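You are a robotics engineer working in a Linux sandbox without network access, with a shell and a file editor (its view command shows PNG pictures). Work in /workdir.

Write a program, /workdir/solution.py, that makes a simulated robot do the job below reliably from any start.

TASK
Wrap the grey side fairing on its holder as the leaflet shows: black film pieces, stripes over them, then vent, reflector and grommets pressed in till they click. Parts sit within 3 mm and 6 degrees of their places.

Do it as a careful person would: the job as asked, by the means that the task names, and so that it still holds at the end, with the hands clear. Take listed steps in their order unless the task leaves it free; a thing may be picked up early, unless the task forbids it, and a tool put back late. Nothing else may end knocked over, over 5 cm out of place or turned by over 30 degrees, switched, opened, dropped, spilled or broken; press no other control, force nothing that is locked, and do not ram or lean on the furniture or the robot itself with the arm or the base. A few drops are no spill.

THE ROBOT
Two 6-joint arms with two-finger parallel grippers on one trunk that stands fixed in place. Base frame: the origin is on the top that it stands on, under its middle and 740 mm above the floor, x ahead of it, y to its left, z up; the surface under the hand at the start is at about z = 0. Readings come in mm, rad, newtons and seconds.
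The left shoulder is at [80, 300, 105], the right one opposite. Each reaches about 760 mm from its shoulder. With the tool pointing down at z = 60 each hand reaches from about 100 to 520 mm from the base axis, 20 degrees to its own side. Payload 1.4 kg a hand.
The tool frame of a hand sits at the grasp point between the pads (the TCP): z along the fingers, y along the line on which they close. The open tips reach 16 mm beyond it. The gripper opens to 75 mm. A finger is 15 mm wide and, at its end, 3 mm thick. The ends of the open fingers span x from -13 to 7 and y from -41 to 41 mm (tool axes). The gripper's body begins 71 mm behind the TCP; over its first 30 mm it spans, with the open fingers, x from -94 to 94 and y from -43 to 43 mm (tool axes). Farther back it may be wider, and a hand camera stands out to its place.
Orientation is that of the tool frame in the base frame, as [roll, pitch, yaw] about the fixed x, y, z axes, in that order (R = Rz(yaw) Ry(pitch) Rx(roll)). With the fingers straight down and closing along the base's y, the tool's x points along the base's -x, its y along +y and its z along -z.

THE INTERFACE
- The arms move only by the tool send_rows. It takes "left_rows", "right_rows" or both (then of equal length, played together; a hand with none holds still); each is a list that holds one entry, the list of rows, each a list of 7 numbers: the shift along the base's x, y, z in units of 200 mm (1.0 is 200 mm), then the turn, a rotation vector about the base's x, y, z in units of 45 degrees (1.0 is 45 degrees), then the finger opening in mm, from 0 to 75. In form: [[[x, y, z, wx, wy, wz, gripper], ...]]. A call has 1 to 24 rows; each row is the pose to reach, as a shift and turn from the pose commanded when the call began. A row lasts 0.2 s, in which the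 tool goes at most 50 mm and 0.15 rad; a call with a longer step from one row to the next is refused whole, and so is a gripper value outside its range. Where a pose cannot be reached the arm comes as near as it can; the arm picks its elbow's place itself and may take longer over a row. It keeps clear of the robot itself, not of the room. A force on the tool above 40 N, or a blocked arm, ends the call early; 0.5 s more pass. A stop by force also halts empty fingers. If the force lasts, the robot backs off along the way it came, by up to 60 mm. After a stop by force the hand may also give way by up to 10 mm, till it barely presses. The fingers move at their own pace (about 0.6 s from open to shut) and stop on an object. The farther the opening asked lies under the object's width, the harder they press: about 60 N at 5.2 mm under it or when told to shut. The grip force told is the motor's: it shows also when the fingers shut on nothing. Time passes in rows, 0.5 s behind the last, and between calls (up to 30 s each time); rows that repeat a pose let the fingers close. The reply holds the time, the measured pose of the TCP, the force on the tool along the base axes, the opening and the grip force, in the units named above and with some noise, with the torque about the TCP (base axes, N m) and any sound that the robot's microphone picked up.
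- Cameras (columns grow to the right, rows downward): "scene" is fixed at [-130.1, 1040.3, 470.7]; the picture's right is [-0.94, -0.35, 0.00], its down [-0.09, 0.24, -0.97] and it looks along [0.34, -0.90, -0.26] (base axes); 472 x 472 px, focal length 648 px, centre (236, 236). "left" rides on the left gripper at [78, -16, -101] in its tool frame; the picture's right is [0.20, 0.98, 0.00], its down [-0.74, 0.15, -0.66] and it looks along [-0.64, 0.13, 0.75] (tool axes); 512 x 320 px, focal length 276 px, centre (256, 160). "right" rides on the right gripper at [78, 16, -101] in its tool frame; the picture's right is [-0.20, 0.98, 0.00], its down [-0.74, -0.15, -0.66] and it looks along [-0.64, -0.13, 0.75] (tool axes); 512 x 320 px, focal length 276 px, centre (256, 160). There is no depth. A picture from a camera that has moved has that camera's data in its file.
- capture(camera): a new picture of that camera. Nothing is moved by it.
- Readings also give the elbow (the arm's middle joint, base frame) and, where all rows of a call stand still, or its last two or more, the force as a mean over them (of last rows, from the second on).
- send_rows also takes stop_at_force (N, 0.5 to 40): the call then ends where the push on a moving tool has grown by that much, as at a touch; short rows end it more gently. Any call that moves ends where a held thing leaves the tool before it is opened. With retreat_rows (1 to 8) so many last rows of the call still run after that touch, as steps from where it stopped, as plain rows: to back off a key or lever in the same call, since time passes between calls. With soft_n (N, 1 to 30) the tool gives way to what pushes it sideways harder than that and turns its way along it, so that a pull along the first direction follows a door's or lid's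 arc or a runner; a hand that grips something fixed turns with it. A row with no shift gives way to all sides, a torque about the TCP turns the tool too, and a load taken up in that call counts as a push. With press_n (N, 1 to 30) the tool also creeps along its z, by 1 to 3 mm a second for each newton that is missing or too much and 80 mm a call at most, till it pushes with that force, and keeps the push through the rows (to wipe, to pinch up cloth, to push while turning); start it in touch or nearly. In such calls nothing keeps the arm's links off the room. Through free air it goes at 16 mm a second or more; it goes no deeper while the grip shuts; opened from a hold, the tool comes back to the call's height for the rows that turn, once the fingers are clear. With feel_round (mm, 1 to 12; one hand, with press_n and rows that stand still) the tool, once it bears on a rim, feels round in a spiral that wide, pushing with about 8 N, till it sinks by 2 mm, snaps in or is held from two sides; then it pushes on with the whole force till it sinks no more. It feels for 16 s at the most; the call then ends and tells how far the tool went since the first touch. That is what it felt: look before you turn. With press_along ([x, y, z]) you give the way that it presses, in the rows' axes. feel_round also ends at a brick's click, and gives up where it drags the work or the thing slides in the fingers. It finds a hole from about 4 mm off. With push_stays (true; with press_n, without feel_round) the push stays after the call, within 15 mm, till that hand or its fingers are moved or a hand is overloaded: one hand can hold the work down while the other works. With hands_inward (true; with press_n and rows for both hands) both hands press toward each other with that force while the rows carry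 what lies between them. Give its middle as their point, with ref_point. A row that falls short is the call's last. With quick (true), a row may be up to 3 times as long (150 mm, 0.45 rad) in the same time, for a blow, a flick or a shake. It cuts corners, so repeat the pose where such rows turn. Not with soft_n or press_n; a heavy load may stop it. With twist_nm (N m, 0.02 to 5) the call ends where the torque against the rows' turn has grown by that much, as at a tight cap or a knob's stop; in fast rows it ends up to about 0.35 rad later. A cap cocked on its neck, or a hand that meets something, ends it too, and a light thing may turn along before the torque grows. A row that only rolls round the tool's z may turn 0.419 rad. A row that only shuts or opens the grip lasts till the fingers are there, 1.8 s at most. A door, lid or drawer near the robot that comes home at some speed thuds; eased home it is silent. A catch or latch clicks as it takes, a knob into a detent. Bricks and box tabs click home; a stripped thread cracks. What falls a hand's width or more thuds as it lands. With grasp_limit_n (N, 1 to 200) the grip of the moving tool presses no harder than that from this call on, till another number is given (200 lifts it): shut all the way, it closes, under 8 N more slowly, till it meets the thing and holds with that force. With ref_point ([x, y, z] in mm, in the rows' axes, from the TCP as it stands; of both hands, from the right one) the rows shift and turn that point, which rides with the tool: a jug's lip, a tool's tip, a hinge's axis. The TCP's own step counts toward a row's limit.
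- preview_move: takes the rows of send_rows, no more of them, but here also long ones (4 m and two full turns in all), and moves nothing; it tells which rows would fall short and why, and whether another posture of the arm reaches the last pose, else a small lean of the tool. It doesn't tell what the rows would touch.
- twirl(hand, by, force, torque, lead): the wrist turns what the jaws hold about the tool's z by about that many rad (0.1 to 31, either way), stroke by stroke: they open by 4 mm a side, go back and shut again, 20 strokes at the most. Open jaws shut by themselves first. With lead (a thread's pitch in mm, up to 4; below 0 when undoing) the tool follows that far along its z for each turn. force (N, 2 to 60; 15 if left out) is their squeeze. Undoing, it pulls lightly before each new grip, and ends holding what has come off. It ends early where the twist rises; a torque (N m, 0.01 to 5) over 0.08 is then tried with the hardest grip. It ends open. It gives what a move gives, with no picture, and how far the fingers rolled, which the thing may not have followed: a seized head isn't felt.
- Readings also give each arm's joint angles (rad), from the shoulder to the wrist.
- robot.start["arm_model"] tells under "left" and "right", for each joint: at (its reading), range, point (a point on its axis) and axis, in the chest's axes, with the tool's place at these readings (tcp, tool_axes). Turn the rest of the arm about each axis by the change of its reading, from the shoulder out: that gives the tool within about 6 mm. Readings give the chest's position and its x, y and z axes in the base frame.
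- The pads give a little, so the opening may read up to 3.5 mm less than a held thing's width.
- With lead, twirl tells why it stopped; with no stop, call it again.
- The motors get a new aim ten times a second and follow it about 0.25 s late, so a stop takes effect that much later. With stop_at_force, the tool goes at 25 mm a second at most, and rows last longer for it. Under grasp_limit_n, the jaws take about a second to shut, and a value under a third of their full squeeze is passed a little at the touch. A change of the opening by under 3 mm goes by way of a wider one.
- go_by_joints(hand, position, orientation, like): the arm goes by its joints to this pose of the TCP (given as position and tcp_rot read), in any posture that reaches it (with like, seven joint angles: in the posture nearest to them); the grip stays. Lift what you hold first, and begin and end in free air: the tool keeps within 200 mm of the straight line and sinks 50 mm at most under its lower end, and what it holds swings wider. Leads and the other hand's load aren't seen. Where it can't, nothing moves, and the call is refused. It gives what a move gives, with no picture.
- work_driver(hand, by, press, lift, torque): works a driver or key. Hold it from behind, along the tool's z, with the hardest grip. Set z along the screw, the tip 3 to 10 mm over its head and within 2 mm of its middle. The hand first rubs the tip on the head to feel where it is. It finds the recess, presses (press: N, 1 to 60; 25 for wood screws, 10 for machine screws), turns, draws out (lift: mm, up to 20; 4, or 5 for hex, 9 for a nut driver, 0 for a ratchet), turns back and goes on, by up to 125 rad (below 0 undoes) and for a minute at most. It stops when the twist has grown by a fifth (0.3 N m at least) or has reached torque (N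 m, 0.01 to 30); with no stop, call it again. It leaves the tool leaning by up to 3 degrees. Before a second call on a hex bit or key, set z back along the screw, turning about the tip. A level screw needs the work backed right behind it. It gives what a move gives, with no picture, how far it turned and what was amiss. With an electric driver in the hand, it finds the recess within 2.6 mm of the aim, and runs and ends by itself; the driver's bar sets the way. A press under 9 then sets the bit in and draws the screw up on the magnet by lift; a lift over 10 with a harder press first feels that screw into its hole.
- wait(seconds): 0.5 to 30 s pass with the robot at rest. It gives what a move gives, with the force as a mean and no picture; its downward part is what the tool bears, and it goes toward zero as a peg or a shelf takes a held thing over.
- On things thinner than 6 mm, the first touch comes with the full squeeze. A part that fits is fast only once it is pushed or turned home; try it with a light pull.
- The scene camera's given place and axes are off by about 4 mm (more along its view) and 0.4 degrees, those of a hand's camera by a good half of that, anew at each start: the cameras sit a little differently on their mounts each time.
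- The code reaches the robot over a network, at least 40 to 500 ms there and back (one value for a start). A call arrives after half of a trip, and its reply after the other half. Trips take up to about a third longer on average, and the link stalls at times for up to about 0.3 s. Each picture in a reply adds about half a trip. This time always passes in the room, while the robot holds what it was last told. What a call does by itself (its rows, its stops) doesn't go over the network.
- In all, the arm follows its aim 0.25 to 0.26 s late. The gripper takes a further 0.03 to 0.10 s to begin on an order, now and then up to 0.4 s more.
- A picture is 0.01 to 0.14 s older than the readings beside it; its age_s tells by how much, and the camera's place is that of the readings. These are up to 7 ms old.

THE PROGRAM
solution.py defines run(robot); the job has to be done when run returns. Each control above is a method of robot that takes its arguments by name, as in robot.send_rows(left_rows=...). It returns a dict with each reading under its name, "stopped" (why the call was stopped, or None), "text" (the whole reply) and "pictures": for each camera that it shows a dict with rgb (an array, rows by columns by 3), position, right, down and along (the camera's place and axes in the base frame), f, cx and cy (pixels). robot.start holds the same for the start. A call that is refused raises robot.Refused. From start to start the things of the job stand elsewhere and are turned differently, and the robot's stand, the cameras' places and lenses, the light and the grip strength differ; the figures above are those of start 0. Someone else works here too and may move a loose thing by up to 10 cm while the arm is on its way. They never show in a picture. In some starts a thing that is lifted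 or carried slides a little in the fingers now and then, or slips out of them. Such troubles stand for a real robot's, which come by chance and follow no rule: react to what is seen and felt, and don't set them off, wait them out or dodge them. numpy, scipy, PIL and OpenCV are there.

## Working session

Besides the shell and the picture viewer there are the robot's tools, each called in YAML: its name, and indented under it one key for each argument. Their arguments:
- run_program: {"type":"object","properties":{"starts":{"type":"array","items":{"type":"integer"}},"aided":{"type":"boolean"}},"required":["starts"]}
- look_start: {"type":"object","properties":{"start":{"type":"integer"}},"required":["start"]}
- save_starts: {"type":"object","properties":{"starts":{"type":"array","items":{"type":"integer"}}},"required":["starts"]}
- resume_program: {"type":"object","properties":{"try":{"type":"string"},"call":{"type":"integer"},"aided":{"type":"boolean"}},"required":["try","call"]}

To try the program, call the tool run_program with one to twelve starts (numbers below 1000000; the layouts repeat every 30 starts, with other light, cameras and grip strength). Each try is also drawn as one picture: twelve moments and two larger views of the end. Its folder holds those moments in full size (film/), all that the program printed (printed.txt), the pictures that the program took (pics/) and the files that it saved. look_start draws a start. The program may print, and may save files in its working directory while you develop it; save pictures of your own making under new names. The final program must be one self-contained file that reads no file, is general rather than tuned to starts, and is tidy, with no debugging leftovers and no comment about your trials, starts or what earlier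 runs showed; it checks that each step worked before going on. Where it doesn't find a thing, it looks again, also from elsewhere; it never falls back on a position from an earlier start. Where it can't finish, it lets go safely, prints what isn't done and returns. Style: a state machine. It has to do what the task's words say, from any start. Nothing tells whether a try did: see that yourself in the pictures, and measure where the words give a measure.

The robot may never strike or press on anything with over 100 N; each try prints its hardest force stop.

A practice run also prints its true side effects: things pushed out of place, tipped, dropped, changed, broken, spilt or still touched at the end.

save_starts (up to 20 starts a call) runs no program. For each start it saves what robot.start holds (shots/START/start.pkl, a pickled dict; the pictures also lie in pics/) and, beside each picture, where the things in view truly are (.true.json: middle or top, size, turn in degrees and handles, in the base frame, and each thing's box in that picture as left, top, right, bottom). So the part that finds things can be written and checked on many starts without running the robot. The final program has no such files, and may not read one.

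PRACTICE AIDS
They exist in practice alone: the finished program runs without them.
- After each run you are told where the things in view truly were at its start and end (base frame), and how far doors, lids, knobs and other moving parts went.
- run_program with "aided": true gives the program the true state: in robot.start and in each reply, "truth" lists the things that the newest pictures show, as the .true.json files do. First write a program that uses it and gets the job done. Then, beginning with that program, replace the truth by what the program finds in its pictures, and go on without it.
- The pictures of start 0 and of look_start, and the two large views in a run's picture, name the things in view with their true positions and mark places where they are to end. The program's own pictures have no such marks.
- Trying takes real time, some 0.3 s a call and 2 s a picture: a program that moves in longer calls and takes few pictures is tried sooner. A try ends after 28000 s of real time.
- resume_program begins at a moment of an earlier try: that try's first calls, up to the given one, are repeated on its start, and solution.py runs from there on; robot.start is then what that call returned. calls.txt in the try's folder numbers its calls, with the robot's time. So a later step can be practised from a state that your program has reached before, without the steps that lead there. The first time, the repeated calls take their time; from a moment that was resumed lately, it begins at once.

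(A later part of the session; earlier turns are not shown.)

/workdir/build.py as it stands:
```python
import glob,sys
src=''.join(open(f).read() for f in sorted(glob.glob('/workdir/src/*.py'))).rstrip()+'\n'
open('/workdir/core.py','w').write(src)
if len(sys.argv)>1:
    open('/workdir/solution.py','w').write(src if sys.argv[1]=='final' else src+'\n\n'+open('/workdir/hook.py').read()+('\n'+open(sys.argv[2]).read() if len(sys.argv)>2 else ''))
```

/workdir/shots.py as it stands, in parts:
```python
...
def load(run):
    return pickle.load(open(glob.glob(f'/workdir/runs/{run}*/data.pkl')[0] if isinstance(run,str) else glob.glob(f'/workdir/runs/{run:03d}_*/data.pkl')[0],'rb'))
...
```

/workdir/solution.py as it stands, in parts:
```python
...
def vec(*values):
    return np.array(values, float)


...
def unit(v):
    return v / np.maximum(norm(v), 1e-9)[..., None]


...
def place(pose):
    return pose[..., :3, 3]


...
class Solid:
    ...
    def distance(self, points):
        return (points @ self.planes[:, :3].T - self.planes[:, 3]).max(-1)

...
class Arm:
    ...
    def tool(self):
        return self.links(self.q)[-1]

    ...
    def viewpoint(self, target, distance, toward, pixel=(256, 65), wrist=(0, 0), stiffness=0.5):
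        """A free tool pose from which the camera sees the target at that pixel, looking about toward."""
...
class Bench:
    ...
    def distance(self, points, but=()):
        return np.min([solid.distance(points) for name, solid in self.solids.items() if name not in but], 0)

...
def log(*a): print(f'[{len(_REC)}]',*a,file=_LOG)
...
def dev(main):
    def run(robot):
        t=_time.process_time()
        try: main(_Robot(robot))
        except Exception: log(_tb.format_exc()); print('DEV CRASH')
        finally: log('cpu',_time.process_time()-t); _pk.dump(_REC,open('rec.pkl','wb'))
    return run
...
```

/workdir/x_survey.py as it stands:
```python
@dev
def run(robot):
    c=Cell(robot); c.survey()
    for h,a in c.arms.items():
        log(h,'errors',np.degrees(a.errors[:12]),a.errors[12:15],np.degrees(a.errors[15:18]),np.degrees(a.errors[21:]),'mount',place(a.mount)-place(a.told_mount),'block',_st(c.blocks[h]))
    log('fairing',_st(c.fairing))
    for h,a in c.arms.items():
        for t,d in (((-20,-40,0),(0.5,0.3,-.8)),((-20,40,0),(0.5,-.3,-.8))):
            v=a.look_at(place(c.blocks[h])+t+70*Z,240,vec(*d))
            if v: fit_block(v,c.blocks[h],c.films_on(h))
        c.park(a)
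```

```bash
cd /workdir; cat src/e_robot.py
```

```text
# --------------------------------------------------------------------------------- the robot

SHUT = 0
DEAD_BAND = deg(0.2)
# How far an arm's errors may go: joint zeros, joint sag per N m, and shift and tilt of base and camera.
ERROR_SPREAD = np.r_[deg([1.5, 2, 3, 3, 3, 4]), deg([0.001, 0.3, 0.4, 1, 1.5, 1]),
                     6, 6, 4, deg([0.6, 0.8, 0.001]), 0.01, 0.01, 0.01, deg([0.25] * 3)]


class Trouble(Exception):
    """A step did not work."""


def camera_pose(picture):
    return frame(vec(*picture['position']), vec(*picture['right']), vec(*picture['along']))


def first_that(costs, works, limit=600):
    """Index of the cheapest candidate for which works(indices) is true, or None."""
    order = np.argsort(costs)[:limit]
    order = order[np.isfinite(costs[order])]
    for begin in range(0, len(order), 24):
        batch = order[begin:begin + 24]
        good = works(batch)
        if good.any():
            return batch[good.argmax()]
    return None


class Arm:
    """One arm. Joint angles q are always the motors' readings; tool poses are the true ones."""

    def __init__(self, robot, hand, bench):
        self.robot, self.hand, self.bench = robot, hand, bench
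        self.errors = np.zeros(len(ERROR_SPREAD))
        self.other = None
        self.load = np.zeros((0, 4))
        self.take_in(robot.start)
        self.aim, self.grip = self.tcp, self.opening
        picture = robot.start['pictures'][hand]
        self.told_mount = self.mount = TIP_TO_TCP @ inv(self.tcp) @ camera_pose(picture)
        self.wood = WOOD * np.median(picture['rgb'])
        self.random = np.random.default_rng(0)

    def take_in(self, reply):
        self.reply = reply
        self.tcp = shift(reply[self.hand + '_position'])
        self.tcp[:3, :3] = Rotation.from_euler('xyz', reply[self.hand + '_tcp_rot']).as_matrix()
        self.q = joints_for(self.hand, self.tcp @ inv(TIP_TO_TCP))
        self.opening = reply[self.hand + '_opening']
        self.force = vec(*reply[self.hand + '_ft_force'])

    # Where the arm truly is.

    def _bend(self, q, errors):
        return errors[..., :6] + errors[..., 6:12] * gravity_torques(self.hand, q)

    def _base(self, errors):
        foot = shift(shoulder(self.hand) * (1, 1, 0))
        return foot @ nudge(errors[..., 12:18]) @ inv(foot)

    def links(self, q, errors=None):
        errors = self.errors if errors is None else errors
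        base = self._base(errors)
        return [base @ link for link in link_poses(self.hand, q + self._bend(q, errors))]

    def camera(self, q, errors=None):
        errors = self.errors if errors is None else errors
        return self.links(q, errors)[-1] @ nudge(errors[..., 18:]) @ self.mount

    @property
    def tool(self):
        return self.links(self.q)[-1]

    def solve(self, tool):
        q = bent = joints_for(self.hand, inv(self._base(self.errors)) @ tool)
        for _ in range(3):
            q = bent - self._bend(q, self.errors)
        return q

    # What is in the way.

    def balls(self, q, opening):
        """Centres and radii of balls that cover the arm, the gripper and what it holds."""
        links = self.links(q)
        hand = np.vstack([gripper_balls(self.hand, opening), self.load])
        centres = [apply(links[int(link)], centre)[..., None, :]
                   for link, centre in zip(ARM_BALLS[:, 0], ARM_BALLS[:, 1:4])]
        return np.concatenate(centres + [apply(links[-1], hand[:, :3])], -2), np.r_[ARM_BALLS[:, 4], hand[:, 3]]

    def room(self, q, opening=None, touching=(), alone=False):
        """How far the arm stays from everything but the named things, for each row of q."""
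        centres, radii = self.balls(q, self.grip if opening is None else opening)
        room = (self.bench.distance(centres, touching) - radii).min(-1)
        wrist = slice(len(ARM_BALLS) - 4, None)
        trunk = np.concatenate([centres[:, :3], np.tile(shoulder(self.hand) - 25 * Z, (len(q), 1, 1))], 1)
        own = norm(centres[:, wrist, None] - trunk[:, None]).min(-1) - radii[wrist] - 55
        room = np.minimum(room, own.min(-1))
        if not alone:
            room = np.minimum(room, self.gap(centres, radii, *self.other.balls(self.other.q, self.other.opening)))
        return np.where(joint_room(q) > 0.012, room, -np.inf)

    @staticmethod
    def gap(centres, radii, others, other_radii):
        squares = (centres ** 2).sum(-1)[..., None] + (others ** 2).sum(-1) - 2 * centres @ others.T
        return (np.sqrt(np.maximum(squares, 0)) - radii[:, None] - other_radii).min((-1, -2)) - 10

    def choose(self, tools, costs, margin, opening=None, touching=()):
        """The cheapest of these tool poses that is in reach and free, or None."""
        q = self.solve(tools)
        slack = joint_room(q)
        costs = np.where(slack > 0.04, costs + np.maximum(0.2 - slack, 0) * 5, np.inf)
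        best = first_that(costs, lambda i: self.room(q[i], opening, touching) > margin)
        return None if best is None else tools[best]

    def route(self, goal, opening):
        """Joint angles along a free way to the goal."""
        def leg(a, b):
            return a + spaced(a, b, 0.06)[:, None] * (b - a)

        def free(q):
            from_ends = np.minimum(norm(q - self.q), norm(q - goal))
            return (self.room(q, opening) > np.minimum(least + 40 * from_ends, 12)).all()

        def passes(*stops):
            path = np.vstack([leg(a, b) for a, b in zip((self.q, *stops), (*stops, goal))])
            return path if free(path[::4]) and free(path) else None

        ends = self.room(np.array([self.q, goal]), opening)
        least = min(ends[np.isfinite(ends)], default=0) - 1
        path = passes()
        for count, spread in ((1, 0.15), (1, 0.3), (2, 0.25), (2, 0.45), (3, 0.5)):
            if path is not None:
                break
            along = np.sort(self.random.uniform(-0.2, 1.2, (150, count)).clip(0, 1))[..., None]
            stops = self.q + along * (goal - self.q) + self.random.normal(0, spread, (150, count, 6))
            stops = stops[self.room(stops.reshape(-1, 6), opening).reshape(-1, count).min(1) > 15]
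            lengths = [norm(np.diff([self.q, *s, goal], axis=0)).sum() for s in stops]
            tried = (passes(*stops[i]) for i in np.argsort(lengths)[:25])
            path = next((p for p in tried if p is not None), None)
        if path is None:
            raise Trouble(f'the {self.hand} arm finds no free way')
        return path

    # Moving.

    def _rows(self, tcps, grips):
        return [[[*map(float, (place(tcp) - place(self.aim)) / 200),
                  *map(float, rotvec(tcp @ inv(self.aim)) / deg(45)), float(np.clip(grip, 0, 75))]
                 for tcp, grip in zip(tcps, grips)]]

    def send(self, tcps, grips, **options):
        """Plays TCP poses as the motors count them; tells whether all of them were played."""
        for begin in range(0, len(tcps), 24):
            part, part_grips = tcps[begin:begin + 24], grips[begin:begin + 24]
            reply = self.robot.send_rows(**{self.hand + '_rows': self._rows(part, part_grips)}, **options)
            self.take_in(reply)
            self.other.take_in(reply)
            self.aim, self.grip = part[-1], part_grips[-1]
            if reply['stopped'] or 'out of reach' in reply['text']:
                self.aim = self.tcp
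                return False
        return True

    def follow(self, path, pace=40, grip=None, rest=0, in_air=True, **options):
        """Goes through these joint angles at pace mm a row, leading each joint by its dead band."""
        if joint_room(path).min() < 0:
            raise Trouble(f'a pose is out of reach of the {self.hand} arm')
        start = joints_for(self.hand, self.aim @ inv(TIP_TO_TCP))
        lead = np.clip(start - self.q, -DEAD_BAND, DEAD_BAND)
        path = np.vstack([start - lead, path])
        tcps = link_poses(self.hand, path)[-1] @ TIP_TO_TCP
        steps = np.maximum(norm(np.diff(place(tcps), axis=0)) / pace,
                           norm(rotvec(tcps[1:] @ inv(tcps[:-1]))) / min(0.12, pace / 200))
        clock = np.r_[0, np.cumsum(steps + 1e-6)]
        ticks = spaced([0], clock[-1:], 1) * clock[-1]
        rows, previous = [], path[0]
        for q in np.stack([np.interp(ticks, clock, angles) for angles in path.T], 1):
            lead, previous = np.clip(lead + 3 * (q - previous), -DEAD_BAND, DEAD_BAND), q
            rows.append(q + lead)
        tcps = link_poses(self.hand, np.array(rows + rows[-1:] * rest))[-1] @ TIP_TO_TCP
        done = self.send(tcps, [self.grip if grip is None else grip] * len(tcps), **options)
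        if done and in_air:
            reached = link_poses(self.hand, self.q + lead)[-1] @ TIP_TO_TCP
            self.aim = between(self.aim, reached, 0.5 if norm(place(reached) - place(self.aim)) < 6 else 1.0)
        return done

    def glide(self, *tools, **options):
        """Goes in straight lines through the tool poses."""
        stops = [self.tool, *tools]
        poses = np.concatenate([between(a, b, spaced(place(a), place(b), 6, 3)) for a, b in zip(stops, stops[1:])])
        return self.follow(self.solve(poses), **options)

    def travel(self, tool, grip=None, **options):
        """Goes to the tool pose by a free way."""
        widest = max(self.opening, self.grip if grip is None else grip)
        if not self.follow(self.route(self.solve(tool), widest), grip=grip, **options):
            raise Trouble(f'the {self.hand} arm was stopped on its way')

    def settle(self, tool, within, tries=4):
        """Corrects the tool's place until it is that near to the pose."""
        for _ in range(tries):
            if norm(place(self.tool) - place(tool)) < within:
                break
            self.glide(tool, pace=5, rest=2)

    def set_grip(self, grip, **options):
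        self.send(np.array([self.aim] * 2), [grip] * 2, **options)

    # Looking.

    def view_of(self, picture):
        rgb = picture['rgb'].astype(np.float32)
        wood = wood_colour(rgb)
        self.wood = self.wood if wood is None else wood
        q = joints_for(self.hand, camera_pose(picture) @ inv(self.told_mount))
        view = View(rgb, self.wood, picture['f'], self.camera(q))
        view.q, view.tool, view.opening = q, self.links(q)[-1], self.opening
        view.cover([apply(view.tool, p) for p in finger_pieces(self.opening) + [corners(*GRIPPER_BODY)]], 5)
        other = self.other
        view.cover([apply(other.tool, p) for p in finger_pieces(other.opening)], 5)
        centres, radii = other.balls(other.q, other.opening)
        ball = unit(corners(-np.ones(3), np.ones(3)))
        ball = 1.1 * np.vstack([ball, np.eye(3), -np.eye(3)])
        view.cover([c + r * ball for c, r in zip(centres, radii) if r > 10], 2)
        return view

    def snap(self):
        return self.view_of(self.robot.capture(camera=self.hand)['pictures'][self.hand])

    def viewpoint(self, target, distance, toward, pixel=(256, 65), wrist=(0, 0), stiffness=0.5):
        """A free tool pose from which the camera sees the target at that pixel, looking about toward."""
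        away, around = grid(deg([0, 9, 18, 28, 40]), deg(np.arange(0, 360, 45)))
        away, around = away[7:], around[7:]
        axes = frame(np.zeros(3), vec(0.3, 0.9, 0.1), toward) @ turn(Z, around) @ turn(X, away)
        eyes = target - distance * axes[:, :3, 2]
        sight = target + (eyes - target)[:, None] * np.linspace(35 / distance, 1, 12)[:, None]
        clear = self.bench.distance(sight, ('unknown',)).min(1) > 0
        which, roll = grid(np.flatnonzero(clear), deg(np.arange(0, 360, 12)))
        ray = frame(np.zeros(3), X, vec(pixel[0] - WIDTH / 2, pixel[1] - HEIGHT / 2, 276))
        tools = shift(eyes[which]) @ axes[which] @ turn(Z, roll) @ inv(ray) @ inv(self.mount)
        q = joints_for(self.hand, tools)
        costs = away[which] / deg(20) + stiffness * (2 * abs(q[:, 4] - wrist[0]) + abs(q[:, 5] - wrist[1]))
        return self.choose(tools, costs, 12)

    def look_at(self, target, distance, toward, **options):
        """Goes to such a viewpoint and takes a picture; None if there is none."""
        tool = self.viewpoint(target, distance, toward, **options)
        if tool is None:
            return None
        self.travel(tool, rest=2)
        return self.snap()


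class Bench:
    """What stands on the bench, as far as it is known."""

    def __init__(self):
        self.solids = {'bench': Solid([(0, 0, 1, 0)]), 'pole': Solid.box((-200, -60, 0), (55, 60, 900)),
                       'unknown': Solid([(0, 0, 1, 125)]), 'back': Solid([(-0.92, 0, 0.39, -480)])}

    def distance(self, points, but=()):
        return np.min([solid.distance(points) for name, solid in self.solids.items() if name not in but], 0)

    def hides(self, points, eye, but=()):
        return np.any([solid.hides(points, eye) for name, solid in self.solids.items() if name not in but], 0)

    def set_fairing(self, pose):
        """Enters the fairing and the fixtures round its holder."""
        for name, solid in (('fairing', FAIRING), ('holder', Solid.box((-148, -94, 0), (148, 94, 20))),
                            ('back', Solid([(0, -0.87, 0.5, -220)])),
                            ('rack', Solid.box((458, -75, 0), (600, 210, 20))),
                            ('panels', Solid.box((472, -5, 0), (600, 155, 125))),
                            ('rolls', Solid.box((250, 300, 0), (700, 500, 450)))):
            self.solids[name] = solid.at(pose)

    def set_block(self, hand, pose):
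        self.solids[hand + ' block'] = Solid.box((-84, -105, 0), (84, 105, 71)).at(pose)


class Calibration:
    """Finds the errors of both arms, and where the fairing is, from all fits to the fairing."""

    def __init__(self, arms):
        self.arms, self.sightings, self.fairing = arms, {arm: [] for arm in arms}, None

    def add(self, arm, view, fit):
        noise = np.diag(np.r_[[0.6] * 3, [deg(0.2)] * 3] ** 2)
        trust = np.linalg.cholesky(np.linalg.inv(np.linalg.inv(fit.info + 1e-4 * np.eye(6)) + noise)).T
        self.sightings[arm].append((view.q, inv(fit.pose) @ view.camera, trust))
        if self.fairing is None:
            self.fairing = frame(place(fit.pose) * (1, 1, 0), fit.pose[:3, 0], Z)
        for _ in range(3):
            self._improve()

    def _improve(self):
        size = len(ERROR_SPREAD)
        spread = np.r_[ERROR_SPREAD, ERROR_SPREAD, 100, 100, 0.5]
        state = np.r_[self.arms[0].errors, self.arms[1].errors, 0, 0, 0] / spread
        normal, pull = np.eye(len(state)), -state
        for k, arm in enumerate(self.arms):
            if not self.sightings[arm]:
                continue
            q, seen, trust = map(np.array, zip(*self.sightings[arm]))
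            own = np.r_[k * size + np.arange(size), -3, -2, -1]
            trials = (state[own] + 1e-4 * np.eye(size + 4, size + 3, -1))[:, None] * spread[own]
            fairing = self.fairing @ self._slide(trials[..., size:])
            misses = step_of(seen @ inv(arm.camera(q, trials[..., :size])) @ fairing)
            misses = np.einsum('nij,tnj->tni', trust, misses)
            misses = (misses / np.sqrt(1 + norm(misses[0]) / 8)[:, None]).reshape(len(trials), -1)
            slopes = (misses[1:] - misses[0]) / 1e-4
            normal[np.ix_(own, own)] += slopes @ slopes.T
            pull[own] -= slopes @ misses[0]
        state = (state + np.linalg.solve(normal, pull)) * spread
        self.arms[0].errors, self.arms[1].errors = state[:size], state[size:-3]
        self.fairing = self.fairing @ self._slide(state[-3:])

    @staticmethod
    def _slide(step):
        return shift(step * (1, 1, 0)) @ turn(Z, step[..., 2])
```

```bash
cd /workdir; cat src/f_find.py src/g_job.py
```

```text
# ---------------------------------------------------------------------------- finding things

FREE = vec(30, 30, 30, 0.15, 0.15, 0.15)
NEARLY_KNOWN = vec(3, 3, 2, 0.015, 0.015, 0.015)


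def step_up(value, level, width):
    return np.clip((value - level) / width + 0.5, 0, 1)


def finger_edges(view, pose):
    pieces = finger_pieces(view.opening)
    edges = Edges.outline(pieces, [FINGER_EDGE] * len(pieces), view, pose)
    return edges[edges.points[:, 2] > -50]


def fairing_edges(view, pose, done):
    """The edges that the fairing shows when the things in done are on it."""
    eye = apply(inv(pose), view.eye)
    rim, foot = Edges.polygon(RIM, GREY, 4), Edges.polygon(FOOT, GREY, 4)
    several = [rim[rim.facing(eye) < 0], foot[foot.facing(eye) > 0.1]]
    wrapped = {film.facet for film in FILMS if film.name in done}
    for name, facet in FACETS.items():
        if name not in wrapped:
            several.append(Edges.line(facet[-1], facet[0], CREASE, 4))
            if not wrapped:
                several.append(Edges.line(facet[0], facet[1], CREASE, 4))
    openings = [Edges.circle(hole, 5.4, WOODEN) for k, hole in enumerate(LUG_HOLES) if f'grommet {k + 1}' not in done]
    if 'vent' not in done:
        openings += [Edges.polygon(SLOT, DARK, 3), Edges.circle(REFLECTOR_HOLE, 3.3, DARK)]
    edges = Edges.join(several + [e[e.facing(eye) > -0.1] for e in openings])
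    return edges[~FAIRING.hides(edges.points, eye)]


def fit_fairing(view, guess, done, spread=FREE, reaches=(10, 7, 5, 3, 2, 2)):
    """The fairing's pose in the view, or None."""
    fit = Fit([view], lambda v, pose: fairing_edges(v, pose, done), guess, spread, reaches)
    return fit if fit.found >= 45 and fit.share > 0.62 else None


def spot_fairing(view, low, high):
    """Looks for the grey fairing on its wooden holder in this area."""
    pose, score = match_plan(view, 28, low, high, lambda light, warm, red: 1 - 2 * step_up(warm, 0.22, 0.15),
                             [(TRAY * 1.1, -0.6), (FOOT, 1)], deg(np.arange(-120, -59, 5)))
    return fit_fairing(view, pose, (), reaches=(16, 12, 10, 7, 5, 3, 2, 2)) if score > 0.3 else None


def fit_block(view, guess, films, spread=FREE, reaches=(10, 7, 5, 3, 2, 2)):
    """The pose of a liner block that bears these films, or None."""
    border = Edges.polygon(LINER, BRIGHT, 4)
    several = []
    for film in films:
        low, high = film.span(-83 - film.on_liner[0, 3]) + film.on_liner[1, 3]
        border = border[(border.points[:, 0] > -80) | (abs(border.points[:, 1] - (low + high) / 2) > (high - low) / 2 + 3)]
        edges = Edges.polygon(film.outline, film.kind, 3).at(film.on_liner)
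        several.append(edges[edges.points[:, 0] > -80])
    edges = Edges.join([border] + several)
    fit = Fit([view], lambda v, pose: edges, guess, spread, reaches)
    return fit if fit.found >= 50 and fit.share > 0.7 else None


def spot_block(view, films, low, high):
    """Looks for a liner block that bears these films in this area."""
    def whiteness(light, warm, red):
        return 2 * step_up(light, 0.75, 0.3) * step_up(-np.hypot(warm, red), -0.22, 0.12) - 1

    pattern = [(LINER * 1.22, -0.7), (LINER, 1)] + [(apply(f.on_liner, f.outline), -1) for f in films]
    pose, score = match_plan(view, 70, low, high, whiteness, pattern, deg(np.arange(-60, 61, 4)))
    return fit_block(view, pose, films, reaches=(14, 10, 7, 5, 3, 2, 2)) if score > 0.3 else None


# ----------------------------------------------------------------------------------- the job

class Cell:
    """The robot at its bench, and what it knows of the things there."""

    def __init__(self, robot):
        self.bench = Bench()
        self.arms = {hand: Arm(robot, hand, self.bench) for hand in SIDE}
        left, right = self.arms.values()
        left.other, right.other = right, left
        self.calibration = Calibration([left, right])
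        self.blocks = {}
        self.done = {}

    @property
    def fairing(self):
        return self.calibration.fairing

    def park(self, arm):
        side = SIDE[arm.hand]
        x, y, z = grid([330, 290], [380, 440], [210, 250])
        tools = frame(np.c_[x, side * y, z], -X, vec(0.55, 0.15 * side, -0.82))
        tool = arm.choose(tools, np.arange(len(tools), dtype=float), 15)
        if tool is None:
            raise Trouble(f'the {arm.hand} arm finds no place to wait')
        if norm(place(tool) - place(arm.tool)) > 10:
            arm.travel(tool)

    def sight_fairing(self, arm, view, search=False):
        """Fits the fairing in the view and calibrates with it; gives the fit or None."""
        fit = None if self.fairing is None else fit_fairing(view, self.fairing, self.done)
        if fit is None and search:
            fit = spot_fairing(view, (100, -420), (520, 320))
        if fit is not None:
            self.calibration.add(arm, view, fit)
            self.bench.set_fairing(self.fairing)
        return fit

    def find_fairing(self, arm):
        side = SIDE[arm.hand]
        for y in (-50, -190, 90, -50):
            target = vec(300, y, 30) if self.fairing is None else place(self.fairing)
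            view = arm.look_at(target, 390, vec(0.45, -0.3 * side + y / 1000, -0.85))
            if view is not None and self.sight_fairing(arm, view, search=True):
                return
        raise Trouble('the fairing is not to be seen')

    def calibrate(self, arm):
        """Finds the camera's true mount from the fingers, and the arm's errors from views of the fairing."""
        side = SIDE[arm.hand]
        views = [arm.view_of(arm.robot.start['pictures'][arm.hand])]
        views[0].opening = arm.robot.start[arm.hand + '_opening']
        arm.set_grip(8)
        self.find_fairing(arm)
        good = 0
        for toward, wrist in (((0.5, -0.3, -0.8), (0, 0)), ((0.1, -0.5, -0.85), (-0.4, 0.8)),
                              ((0.6, -0.1, -0.8), (0.6, -0.2)), ((0.7, -0.55, -0.5), (0, -1.2)),
                              ((0.2, -0.8, -0.55), (-0.6, 1.5)), ((0.5, -0.6, -0.6), (-0.7, -0.4)),
                              ((0.3, -0.2, -0.9), (0.3, 0.6)), ((0.6, -0.4, -0.7), (0.3, -0.7))):
            view = arm.look_at(place(self.fairing) + 30 * Z, 280, vec(*toward) * (1, side, 1),
                               wrist=side * vec(*wrist), stiffness=1.5)
            if view is not None and self.sight_fairing(arm, view, search=True):
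                views.append(view)
                good += 1
        if good < 4:
            raise Trouble(f'the {arm.hand} camera sees the fairing too badly')
        for view in views:
            view.camera = arm.told_mount
            view.covered[:] = 0
        fit = Fit(views, finger_edges, np.eye(4), (2, 2, 2, 1e-4, 1e-4, 1e-4), (9, 6, 4, 2, 2))
        arm.mount = inv(fit.pose) @ arm.told_mount

    def films_on(self, hand):
        return [film for film in FILMS if film.hand == hand and film.name not in self.done]

    def find_block(self, arm):
        side = SIDE[arm.hand]
        around = place(self.fairing) + (115, 320 * side, 70)
        for aside, toward in (((0, 0, 0), (0.5, 0, -0.85)), ((-70, -60 * side, 0), (0.3, -0.2 * side, -0.9)),
                              ((0, 90 * side, 0), (0.6, 0.1 * side, -0.8))):
            view = arm.look_at(around + aside, 330, vec(*toward))
            fit = view and spot_block(view, self.films_on(arm.hand), around - 220, around + 220)
            if fit:
                self.blocks[arm.hand] = frame(place(fit.pose) * (1, 1, 0), fit.pose[:3, 0], Z)
                self.bench.set_block(arm.hand, self.blocks[arm.hand])
                return
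        raise Trouble(f'the {arm.hand} liner block is not to be seen')

    def survey(self):
        for arm in self.arms.values():
            up = shift(75 * Z) @ arm.tool
            outward = unit(np.cross(Z, place(up) - shoulder(arm.hand)))
            arm.glide(frame(place(up), up[:3, 0], apply(turn(outward, deg(-20)), -Z)))
        self.park(self.arms['right'])
        for arm in self.arms.values():
            self.calibrate(arm)
            self.park(arm)
        for arm in self.arms.values():
            self.find_block(arm)
        del self.bench.solids['unknown']
```

```bash
cd /workdir; sed -i 's/target = vec(300, y, 30) if self.fairing is None else place(self.fairing)$/target = vec(300, y, 30) if self.fairing is None else place(self.fairing) + 42 * Z/' src/g_job.py; cat runs/015_start3/log.txt | head -60; cat fake.py; python3 build.py dev x_survey.py; ls runs | tail
```

```text
[7]    fit fit_fairing 260/298 [-2.75 -4.31  5.96 -0.46 -0.84 -1.8 ]
[9]    fit fit_fairing 206/225 [-2.92  1.92 -1.17 -0.08  0.2  -0.17]
[11]    fit fit_fairing 149/160 [ 0.16 -0.92  2.25  0.02  0.34 -0.17]
[13]    fit fit_fairing 226/257 [-2.48  2.27 -2.34  0.32  0.07  0.29]
[15]    fit fit_fairing 225/264 [ 0.13 -0.66 -0.76 -0.06 -0.05 -0.03]
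[17]    fit fit_fairing 171/196 [-0.98  0.2   0.69  0.12 -0.09 -0.18]
[19]    fit fit_fairing 207/241 [-1.16  1.51 -0.42 -0.09  0.02  0.24]
[21]    fit fit_fairing 209/226 [-0.37  0.45  0.42 -0.06  0.16  0.11]
[23]    fit fit_fairing 219/262 [-0.16  0.72 -0.21 -0.06 -0.06  0.24]
[23]    fit calibrate 1273/1566 [-0.52 -0.92 -1.26  0.   -0.   -0.  ]
[25] Traceback (most recent call last):
  File "solution.py", line 1045, in run
    try: main(_Robot(robot))
         ~~~~^^^^^^^^^^^^^^^
  File "solution.py", line 1063, in run
    c=Cell(robot); c.survey()
                   ~~~~~~~~^^
  File "solution.py", line 1019, in survey
    self.calibrate(arm)
    ~~~~~~~~~~~~~~^^^^^
  File "solution.py", line 977, in calibrate
    self.find_fairing(arm)
    ~~~~~~~~~~~~~~~~~^^^^^
  File "solution.py", line 969, in find_fairing
    raise Trouble('the fairing is not to be seen')
<run_path>.Trouble: the fairing is not to be seen

[25] cpu 1.978193404
"""kinematic stand-in robot for catching bugs offline (pictures are blank start pictures)"""
import pickle,sys,numpy as np,time
src=open('/workdir/solution.py').read(); G={}; import os; os.makedirs('/tmp/fake',exist_ok=True); os.chdir('/tmp/fake'); exec(compile(src,'solution.py','exec'),G); globals().update({k:v for k,v in G.items() if not k.startswith('__')})
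class R:
    Refused=RuntimeError
    def __init__(s,i):
        s.start=pickle.load(open(f'/workdir/shots/{i}/start.pkl','rb')); s.o=dict(s.start)
    def T(s,h):
        T=shift(s.o[h+'_position']); T[:3,:3]=Rotation.from_euler('xyz',s.o[h+'_tcp_rot']).as_matrix(); return T
    def send_rows(s,**k):
        for h in SIDE:
            if h+'_rows' in k:
                r=np.array(k[h+'_rows'][0]); d=np.diff(np.vstack([np.zeros(7),r]),axis=0); assert norm(d[:,:3]).max()*200<50 and len(r)<=24
                r=r[-1]; T=s.T(h); U=turn(r[3:6]*deg(45))@T
                s.o[h+'_position']=place(T)+r[:3]*200; s.o[h+'_tcp_rot']=Rotation.from_matrix(U[:3,:3]).as_euler('xyz'); s.o[h+'_opening']=r[6]
        return dict(s.o)
    def capture(s,camera):
        p=dict(s.start['pictures'][camera]); o=s.o; s.o=s.start; M=inv(s.T(camera))@camera_pose(p); s.o=o; C=s.T(camera)@M
        p.update(position=place(C),right=C[:3,0],along=C[:3,2]); return dict(pictures={camera:p})
if __name__=='__main__':
    t=time.time(); run(R(int(sys.argv[1]))); print(open('log.txt').read()[-2500:],time.time()-t)
011_start3
012_start3
013_start14
013_start3
013_start5
014_start3
015_start0
015_start20
015_start3
015_start7
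```

run_program:
  starts: [0,3,7,20]

```text
start 0: the program ran to its end; ended at 45 s after 25 calls; force stops 0; side effects: none; picture: runs/016_start0/film.png
truly, at the start (base frame, mm): long black film piece middle [366.0, -440.0, 70.0], turned -175.0 degrees; teal vinyl stripe middle [350.0, -600.0, 70.0], turned -175.0 degrees; tapered black film piece middle [260.0, 109.0, 70.0], turned -12.0 degrees; red vinyl stripe middle [256.0, 271.0, 70.0], turned -12.0 degrees; pointed black film piece middle [242.0, 194.0, 70.0], turned -12.0 degrees; short black film piece middle [321.0, -525.0, 70.0], turned -175.0 degrees; black vent grille middle [477.0, -164.0, 10.0], turned -94.0 degrees; rubber grommet middle [488.0, -302.0, 9.0], turned -144.0 degrees; rubber grommet middle [378.0, -189.0, 9.0], turned 175.0 degrees; liner block middle [305.0, 174.0, 35.0], turned -102.0 degrees; orange felt squeegee middle [95.0, -416.0, 5.0], turned -88.0 degrees; liner block middle [399.0, -511.0, 35.0], turned -85.0 degrees; stepped side panel middle [344.0, -670.0, 64.0], turned -90.0 degrees; stepped side panel middle [344.0, -715.0, 64.0], turned -90.0 degrees; slotted rack middle [335.0, -715.0, 9.0], turned -90.0 degrees; teal header sign middle [335.0, -760.0, 40.0], turned 0.0 degrees
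truly, at the end (base frame, mm): long black film piece middle [366.0, -440.0, 70.0], turned -175.0 degrees; teal vinyl stripe middle [350.0, -600.0, 70.0], turned -175.0 degrees; tapered black film piece middle [260.0, 109.0, 70.0], turned -12.0 degrees; red vinyl stripe middle [256.0, 271.0, 70.0], turned -12.0 degrees; pointed black film piece middle [242.0, 194.0, 70.0], turned -12.0 degrees; short black film piece middle [321.0, -525.0, 70.0], turned -175.0 degrees; black vent grille middle [477.0, -164.0, 10.0], turned -94.0 degrees; orange reflector middle [436.0, -359.0, 10.0], turned -151.0 degrees; rubber grommet middle [488.0, -302.0, 9.0], turned -144.0 degrees; rubber grommet middle [378.0, -189.0, 9.0], turned 175.0 degrees; rubber grommet middle [444.0, 72.0, 9.0], turned 175.0 degrees; liner block middle [399.0, -511.0, 35.0], turned -85.0 degrees; liner block middle [305.0, 174.0, 35.0], turned -102.0 degrees; grey side fairing middle [268.0, -191.0, 27.0], turned -90.0 degrees; fittings board middle [425.0, -180.0, 8.0], turned -90.0 degrees; orange felt squeegee middle [95.0, -416.0, 5.0], turned -88.0 degrees
DEV CRASH

start 3: the program ran to its end; ended at 109 s after 57 calls; force stops 0; side effects: none; picture: runs/016_start3/film.png
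truly, at the start (base frame, mm): long black film piece middle [434.0, -257.0, 70.0], turned 180.0 degrees; teal vinyl stripe middle [402.0, -413.0, 70.0], turned 180.0 degrees; tapered black film piece middle [429.0, 196.0, 70.0], turned 0.0 degrees; red vinyl stripe middle [391.0, 354.0, 70.0], turned 0.0 degrees; pointed black film piece middle [390.0, 277.0, 70.0], turned 0.0 degrees; short black film piece middle [380.0, -337.0, 70.0], turned 180.0 degrees; black vent grille middle [193.0, 224.0, 10.0], turned 10.0 degrees; orange reflector middle [343.0, 241.0, 10.0], turned 175.0 degrees; rubber grommet middle [345.0, 146.0, 9.0], turned 39.0 degrees; rubber grommet middle [547.0, 66.0, 9.0], turned -1.0 degrees; rubber grommet middle [481.0, -183.0, 16.0], turned -51.0 degrees; liner block middle [459.0, 270.0, 35.0], turned -90.0 degrees; liner block middle [459.0, -330.0, 35.0], turned -90.0 degrees; orange felt squeegee middle [237.0, -358.0, 5.0], turned -59.0 degrees; stepped side panel middle [394.0, -520.0, 64.0], turned -90.0 degrees; grey side fairing middle [318.0, -41.0, 27.0], turned -90.0 degrees
truly, at the end (base frame, mm): long black film piece middle [434.0, -257.0, 70.0], turned 180.0 degrees; teal vinyl stripe middle [402.0, -413.0, 70.0], turned 180.0 degrees; tapered black film piece middle [429.0, 196.0, 70.0], turned 0.0 degrees; red vinyl stripe middle [391.0, 354.0, 70.0], turned 0.0 degrees; pointed black film piece middle [390.0, 277.0, 70.0], turned 0.0 degrees; short black film piece middle [380.0, -337.0, 70.0], turned 180.0 degrees; black vent grille middle [193.0, 224.0, 10.0], turned 10.0 degrees; orange reflector middle [343.0, 241.0, 10.0], turned 175.0 degrees; rubber grommet middle [345.0, 146.0, 9.0], turned 39.0 degrees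; rubber grommet middle [547.0, 66.0, 9.0], turned -1.0 degrees; rubber grommet middle [481.0, -183.0, 16.0], turned -51.0 degrees; liner block middle [459.0, -330.0, 35.0], turned -90.0 degrees; orange felt squeegee middle [237.0, -358.0, 5.0], turned -59.0 degrees; stepped side panel middle [394.0, -520.0, 64.0], turned -90.0 degrees; liner block middle [459.0, 270.0, 35.0], turned -90.0 degrees; stepped side panel middle [394.0, -565.0, 64.0], turned -90.0 degrees

start 7: the program ran to its end; ended at 54 s after 28 calls; force stops 0; side effects: none; picture: runs/016_start7/film.png
truly, at the start (base frame, mm): long black film piece middle [424.0, -469.0, 70.0], turned -178.0 degrees; teal vinyl stripe middle [399.0, -628.0, 70.0], turned -178.0 degrees; tapered black film piece middle [409.0, 34.0, 70.0], turned -8.0 degrees; red vinyl stripe middle [395.0, 196.0, 70.0], turned -8.0 degrees; pointed black film piece middle [385.0, 118.0, 70.0], turned -8.0 degrees; short black film piece middle [374.0, -552.0, 70.0], turned -178.0 degrees; black vent grille middle [204.0, -28.0, 10.0], turned -113.0 degrees; orange reflector middle [541.0, -348.0, 10.0], turned 128.0 degrees; rubber grommet middle [324.0, -55.0, 9.0], turned -87.0 degrees; rubber grommet middle [236.0, -619.0, 9.0], turned -32.0 degrees; rubber grommet middle [535.0, -220.0, 9.0], turned 40.0 degrees; orange felt squeegee middle [146.0, -462.0, 5.0], turned -124.0 degrees; liner block middle [450.0, 102.0, 35.0], turned -98.0 degrees; cross screwdriver middle [300.0, 478.0, 15.0], turned 0.0 degrees; liner block middle [452.0, -542.0, 35.0], turned -88.0 degrees; stepped side panel middle [394.0, -720.0, 64.0], turned -90.0 degrees
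truly, at the end (base frame, mm): long black film piece middle [424.0, -469.0, 70.0], turned -178.0 degrees; teal vinyl stripe middle [399.0, -628.0, 70.0], turned -178.0 degrees; tapered black film piece middle [409.0, 34.0, 70.0], turned -8.0 degrees; red vinyl stripe middle [395.0, 196.0, 70.0], turned -8.0 degrees; short black film piece middle [374.0, -552.0, 70.0], turned -178.0 degrees; black vent grille middle [204.0, -28.0, 10.0], turned -113.0 degrees; orange reflector middle [541.0, -348.0, 10.0], turned 128.0 degrees; rubber grommet middle [324.0, -55.0, 9.0], turned -87.0 degrees; rubber grommet middle [535.0, -220.0, 9.0], turned 40.0 degrees; grey side fairing middle [318.0, -241.0, 27.0], turned -90.0 degrees; liner block middle [452.0, -542.0, 35.0], turned -88.0 degrees; orange felt squeegee middle [146.0, -462.0, 5.0], turned -124.0 degrees; fittings board middle [475.0, -230.0, 8.0], turned -90.0 degrees; liner block middle [450.0, 102.0, 35.0], turned -98.0 degrees; stepped side panel middle [394.0, -720.0, 64.0], turned -90.0 degrees; side fairing leaflet middle [669.0, -230.0, 133.0], turned -90.0 degrees
DEV CRASH

start 20: the program ran to its end; ended at 45 s after 25 calls; force stops 0; side effects: none; picture: runs/016_start20/film.png
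truly, at the start (base frame, mm): long black film piece middle [393.0, -365.0, 70.0], turned -178.0 degrees; teal vinyl stripe middle [366.0, -524.0, 70.0], turned -178.0 degrees; tapered black film piece middle [393.0, 139.0, 70.0], turned 2.0 degrees; red vinyl stripe middle [351.0, 298.0, 70.0], turned 2.0 degrees; pointed black film piece middle [352.0, 221.0, 70.0], turned 2.0 degrees; short black film piece middle [342.0, -448.0, 70.0], turned -178.0 degrees; black vent grille middle [242.0, 141.0, 10.0], turned -125.0 degrees; rubber grommet middle [237.0, 44.0, 9.0], turned 10.0 degrees; rubber grommet middle [484.0, -80.0, 9.0], turned -161.0 degrees; rubber grommet middle [490.0, -258.0, 9.0], turned -60.0 degrees; liner block middle [422.0, 216.0, 35.0], turned -88.0 degrees; liner block middle [421.0, -438.0, 35.0], turned -88.0 degrees; fittings board middle [425.0, -130.0, 8.0], turned -90.0 degrees; grey side fairing middle [268.0, -141.0, 27.0], turned -90.0 degrees; side fairing leaflet middle [619.0, -130.0, 133.0], turned -90.0 degrees; stepped side panel middle [344.0, -620.0, 64.0], turned -90.0 degrees
truly, at the end (base frame, mm): long black film piece middle [393.0, -365.0, 70.0], turned -178.0 degrees; teal vinyl stripe middle [366.0, -524.0, 70.0], turned -178.0 degrees; tapered black film piece middle [393.0, 139.0, 70.0], turned 2.0 degrees; red vinyl stripe middle [351.0, 298.0, 70.0], turned 2.0 degrees; pointed black film piece middle [352.0, 221.0, 70.0], turned 2.0 degrees; short black film piece middle [342.0, -448.0, 70.0], turned -178.0 degrees; black vent grille middle [242.0, 141.0, 10.0], turned -125.0 degrees; orange reflector middle [465.0, 46.0, 10.0], turned -161.0 degrees; rubber grommet middle [237.0, 44.0, 9.0], turned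 10.0 degrees; rubber grommet middle [484.0, -80.0, 9.0], turned -161.0 degrees; rubber grommet middle [490.0, -258.0, 9.0], turned -60.0 degrees; liner block middle [421.0, -438.0, 35.0], turned -88.0 degrees; orange felt squeegee middle [171.0, -363.0, 5.0], turned -87.0 degrees; liner block middle [422.0, 216.0, 35.0], turned -88.0 degrees; stepped side panel middle [344.0, -620.0, 64.0], turned -90.0 degrees; grey side fairing middle [268.0, -141.0, 27.0], turned -90.0 degrees
DEV CRASH
```

```bash
cd /workdir; for s in 0 7 20; do echo == $s; tail -n 12 runs/016_start$s/log.txt | grep -v '~\|\^'; done; cat runs/016_start3/log.txt
```

```text
== 0
  File "solution.py", line 1019, in survey
    self.calibrate(arm)
  File "solution.py", line 977, in calibrate
    self.find_fairing(arm)
  File "solution.py", line 969, in find_fairing
    raise Trouble('the fairing is not to be seen')
<run_path>.Trouble: the fairing is not to be seen

[26] cpu 2.102186551
== 7
  File "solution.py", line 1019, in survey
    self.calibrate(arm)
  File "solution.py", line 977, in calibrate
    self.find_fairing(arm)
  File "solution.py", line 969, in find_fairing
    raise Trouble('the fairing is not to be seen')
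<run_path>.Trouble: the fairing is not to be seen

[29] cpu 2.640465302
== 20
  File "solution.py", line 1019, in survey
    self.calibrate(arm)
  File "solution.py", line 977, in calibrate
    self.find_fairing(arm)
  File "solution.py", line 969, in find_fairing
    raise Trouble('the fairing is not to be seen')
<run_path>.Trouble: the fairing is not to be seen

[26] cpu 2.207413964
[7]    fit fit_fairing 259/298 [-2.65 -3.38  5.87 -0.37 -0.8  -1.74]
[9]    fit fit_fairing 209/227 [-2.85  1.32 -1.08 -0.06  0.2  -0.2 ]
[11]    fit fit_fairing 148/160 [-0.22 -1.05  2.02  0.07  0.27 -0.18]
[13]    fit fit_fairing 224/256 [-1.87  1.73 -1.71  0.37 -0.13  0.2 ]
[15]    fit fit_fairing 228/267 [-0.14 -0.96 -0.69 -0.19  0.02  0.09]
[17]    fit fit_fairing 174/196 [-0.38  0.1   0.72  0.09 -0.01 -0.17]
[19]    fit fit_fairing 205/240 [-1.2   0.82 -0.4  -0.23 -0.03  0.18]
[21]    fit fit_fairing 205/221 [-0.97  0.49 -0.02 -0.12  0.15  0.06]
[23]    fit fit_fairing 220/262 [-0.13  0.41 -0.14 -0.07 -0.09  0.18]
[23]    fit calibrate 1276/1566 [-0.52 -0.92 -1.24  0.   -0.   -0.  ]
[27]    fit fit_fairing 212/235 [-15.48  -1.71  13.34  -3.78   4.55  -4.86]
[29]    fit fit_fairing 219/254 [ 2.71  1.73  0.15 -0.37  0.63  0.07]
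[31]    fit fit_fairing 166/178 [-2.04  1.88  2.24  0.36  0.42 -0.16]
[33]    fit fit_fairing 211/224 [ 3.06 -0.34 -1.53  0.61  0.07 -0.28]
[35]    fit fit_fairing 196/237 [-0.39 -1.26 -1.29 -0.24 -0.   -0.09]
[37]    fit fit_fairing 155/203 [-0.81  1.23 -0.35 -0.17  0.28  0.33]
[39]    fit fit_fairing 188/251 [ 1.29  0.96 -0.14 -0.11  0.14 -0.12]
[41]    fit fit_fairing 223/246 [ 1.01  0.27 -0.26 -0.08  0.1  -0.14]
[43]    fit fit_fairing 223/257 [ 0.33 -0.59  0.13 -0.18  0.08 -0.2 ]
[43]    fit calibrate 1286/1575 [ 0.51 -1.71  1.6   0.    0.   -0.  ]
[46]    fit fit_block 260/289 [ 0.53 -1.03  0.34 -0.16 -0.75 -0.63]
[48]    fit fit_block 247/310 [ 1.47  1.29  1.08 -0.7   0.15 -0.13]
[48] left errors [-0.73 -0.24  1.05 -0.16 -0.38 -2.47  0.    0.05 -0.02  0.3   0.76  0.73] [1.39 0.91 0.68] [ 0.41 -1.07 -0.  ] [ 0.07 -0.33  0.14] mount [0.52 0.93 1.24] block [458.03 263.57   0.    -0.     0.    -0.63]
[48] right errors [ 1.65  1.2   0.31  0.36  3.02 -4.95  0.    0.    0.03  0.42  0.99  0.57] [-1.39 -0.91  0.49] [-0.35 -1.67  0.  ] [-0.41 -0.33 -0.22] mount [-0.51  1.7  -1.6 ] block [ 454.97 -330.11    0.     -0.      0.     -0.13]
[48] fairing [310.5  -43.4    0.    -0.    -0.   -90.19]
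[50]    fit fit_block 219/259 [-1.46  1.25  0.32  0.39 -0.81  0.47]
[52]    fit fit_block 188/231 [-1.2   0.94  1.    0.06 -0.43  0.36]
[55]    fit fit_block 195/232 [-2.86 -2.78  1.59 -0.39  0.9   0.02]
[57]    fit fit_block 208/259 [ 0.25 -1.2   1.96 -0.71 -0.01 -0.55]
[58] cpu 4.845388711
```

```bash
cd /workdir; cat > replay.py <<'EOF'
"""replay RUN: runs solution.py against the recorded replies; stops where the calls differ. Use: from replay import *; G,L=replay('016_start0')"""
import pickle,sys,os,numpy as np,traceback
class End(BaseException): pass
def replay(name,upto=10**9,src='/workdir/solution.py',strict=True,pre=None):
    rec=pickle.load(open(f'/workdir/runs/{name}/rec.pkl','rb'))
    os.makedirs('/tmp/fake',exist_ok=True); os.chdir('/tmp/fake')
    G={'__name__':'sol'}; text=open(src).read().replace("_pk.dump(_REC,open('rec.pkl','wb'))","None").replace("except Exception: log(_tb.format_exc()); print('DEV CRASH')","except Exception: log(_tb.format_exc()); raise")
    exec(compile(text,src,'exec'),G)
    if pre: pre(G)
    class R:
        Refused=RuntimeError; start=rec[0][2]; i=0
        def __getattr__(s,n):
            def call(**k):
                s.i+=1
                if s.i>=len(rec) or s.i>upto: raise End('end of record')
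                m,kk,o=rec[s.i]
                if m!=n: raise End(f'call {s.i} differs {m} {n}')
                if strict:
                    for a in k:
                        if 'rows' in a and a!='retreat_rows' and (a not in kk or np.shape(kk[a])!=np.shape(k[a]) or abs(np.array(kk[a])-k[a]).max()>0.02): raise End(f'call {s.i} rows differ')
                return o
            return call
    L={}
    try: G['run'](R())
    except BaseException as e:
        print('stopped:',repr(e)); tb=e.__traceback__
        while tb: L[tb.tb_frame.f_code.co_name]=tb.tb_frame.f_locals; tb=tb.tb_next
    os.chdir('/workdir'); G['rec']=rec
    return G,L
EOF
cat > /tmp/t.py <<'EOF'
import sys; sys.path.insert(0,'/workdir')
from replay import *
G,L=replay('016_start0'); globals().update(G)
c=L['survey']['self']; a=c.arms['right']
for d in (390,360,330,300):
    print(d,a.viewpoint(place(c.fairing)+42*Z,d,vec(.45,.25,-.85)) is not None)
print(a.other.tool[:3,3],a.other.q)
for n,s in c.bench.solids.items(): print(n,s.distance(place(c.fairing)+42*Z-np.linspace(35,390,5)[:,None]*unit(vec(.45,.25,-.85))))
EOF
python3 /tmp/t.py
```

```text
stopped: Trouble('the fairing is not to be seen')
390 False
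360 False
330 False
300 True
[329.35 381.25 209.1 ] [ 0.23 -0.31  1.78  1.06  0.02  0.29]
bench [ 71.94 147.85 223.76 299.68 375.59]
pole [199.01 158.82 174.15 196.48 218.8 ]
unknown [-53.06  22.85  98.76 174.68 250.59]
back [269.94 343.34 416.73 490.13 563.52]
fairing [ 29.94 114.02 199.   283.98 368.96]
holder [ 51.94 127.85 203.76 279.68 355.59]
rack [449.59 428.27 406.95 385.63 364.31]
panels [463.59 442.27 420.95 399.63 378.31]
rolls [316.06 356.8  397.53 438.26 478.99]
```

```bash
cd /workdir; ls v; cat shots.py; cat mont.py; ls runs; ls runs/016_start3 runs/016_start3/pics | head -50
```

```text
left.png
m.png
m1.png
m2.png
right.png
scenes.png
import pickle,glob,numpy as np,cv2
def load(run):
    return pickle.load(open(glob.glob(f'/workdir/runs/{run}*/data.pkl')[0] if isinstance(run,str) else glob.glob(f'/workdir/runs/{run:03d}_*/data.pkl')[0],'rb'))
def gam(im,g=0.6): return (255*(im/255.)**g).astype(np.uint8)
def sheet(ims,labels=None,cols=3,scale=1.0,out='/workdir/v/m.png',rot=False):
    ims=[np.ascontiguousarray(i[::-1,::-1]) if rot else i for i in ims]
    ims=[cv2.resize(i,None,fx=scale,fy=scale,interpolation=cv2.INTER_AREA if scale<1 else cv2.INTER_CUBIC) if scale!=1 else i.copy() for i in ims]
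    h=max(i.shape[0] for i in ims); w=max(i.shape[1] for i in ims); cols=min(cols,len(ims)); rows=(len(ims)+cols-1)//cols
    W=np.zeros((h*rows,w*cols,3),np.uint8)
    for k,i in enumerate(ims):
        if i.ndim==2: i=np.dstack([i]*3)
        i=np.ascontiguousarray(i)
        if labels: cv2.putText(i,str(labels[k]),(3,13),0,0.45,(255,255,0),1,cv2.LINE_AA)
        W[k//cols*h:k//cols*h+i.shape[0],k%cols*w:k%cols*w+i.shape[1]]=i
    cv2.imwrite(out,W[:,:,::-1])
if __name__=='__main__':
    import sys,argparse
    a=argparse.ArgumentParser(); a.add_argument('run',type=int); a.add_argument('sel',nargs='*'); a.add_argument('-c',type=int,default=3); a.add_argument('-s',type=float,default=1); a.add_argument('-r',action='store_true'); a.add_argument('-g',type=float,default=0.7); a.add_argument('-o',default='m')
    a=a.parse_args(); S=load(a.run)['shots']; idx=[]
    for x in a.sel or [f'0:{len(S)}']:
        if ':' in x: idx+=list(range(*map(int,x.split(':'))))
        elif x.isdigit(): idx.append(int(x))
        else: idx+=[i for i,s in enumerate(S) if x in s['tag']]
    idx=[i for i in idx if i<len(S)]
    sheet([gam(S[i]['pic']['rgb'],a.g) for i in idx],[f"{i} {S[i]['cam']} {S[i]['tag']}" for i in idx],a.c,a.s,rot=a.r,out=f'/workdir/v/{a.o}.png')
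def zoom(im,x,y,w,h,sc,g=0.8,grid=20,lohi=None):
    z=cv2.resize(np.ascontiguousarray(im[y:y+h,x:x+w]),None,fx=sc,fy=sc,interpolation=cv2.INTER_CUBIC)
    if lohi: z=np.clip((z.astype(float)-lohi[0])*255/(lohi[1]-lohi[0]),0,255).astype(np.uint8)
    z=gam(z,g)
    if grid:
        for u in range((x+grid-1)//grid*grid,x+w,grid):
            X=int((u-x+.5)*sc); cv2.line(z,(X,0),(X,6),(0,255,255)); cv2.putText(z,str(u),(X-10,28),0,0.4,(0,255,255))
        for v in range((y+grid-1)//grid*grid,y+h,grid):
            Y=int((v-y+.5)*sc); cv2.line(z,(0,Y),(6,Y),(0,255,255)); cv2.putText(z,str(v),(8,Y+4),0,0.4,(0,255,255))
    return z
import sys
from PIL import Image, ImageDraw
def mont(files,out,cols=3,rot=False,scale=1.0):
    ims=[Image.open(f).convert('RGB') for f in files]
    if rot: ims=[i.rotate(180) for i in ims]
    if scale!=1: ims=[i.resize((int(i.width*scale),int(i.height*scale)),Image.LANCZOS) for i in ims]
    w=max(i.width for i in ims); h=max(i.height for i in ims)
    rows=(len(ims)+cols-1)//cols
    W=Image.new('RGB',(w*min(cols,len(ims)),h*rows))
    for k,(i,f) in enumerate(zip(ims,files)):
        W.paste(i,((k%cols)*w,(k//cols)*h)); ImageDraw.Draw(W).text(((k%cols)*w+3,(k//cols)*h+3),f.split('/')[-1][:-4],fill=(255,255,0))
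    W.save(out)
if __name__=='__main__':
    a=sys.argv[1:]; o=dict(cols=3,rot=False,scale=1.0)
    while a[0].startswith('-'):
        f=a.pop(0)
        if f=='-r': o['rot']=True
        elif f=='-c': o['cols']=int(a.pop(0))
        elif f=='-s': o['scale']=float(a.pop(0))
    mont(a,'/workdir/v/m.png',**o)
002_start1
003_start9
005_start3
006_start3
007_start3
008_start3
009_start3
010_start3
011_start3
012_start3
013_start14
013_start3
013_start5
014_start3
015_start0
015_start20
015_start3
015_start7
016_start0
016_start20
016_start3
016_start7
runs/016_start3:
calls.txt
film
film.png
log.txt
pics
printed.txt
rec.pkl
solution.py

runs/016_start3/pics:
000_left.json
000_left.png
000_right.json
000_right.png
000_scene.json
000_scene.png
007_left.json
007_left.png
010_left.json
010_left.png
012_left.json
012_left.png
015_left.json
015_left.png
017_left.json
017_left.png
020_left.json
020_left.png
022_left.json
022_left.png
025_left.json
025_left.png
027_left.json
027_left.png
032_right.json
032_right.png
035_right.json
035_right.png
038_right.json
038_right.png
041_right.json
041_right.png
043_right.json
043_right.png
046_right.json
046_right.png
048_right.json
048_right.png
051_right.json
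```

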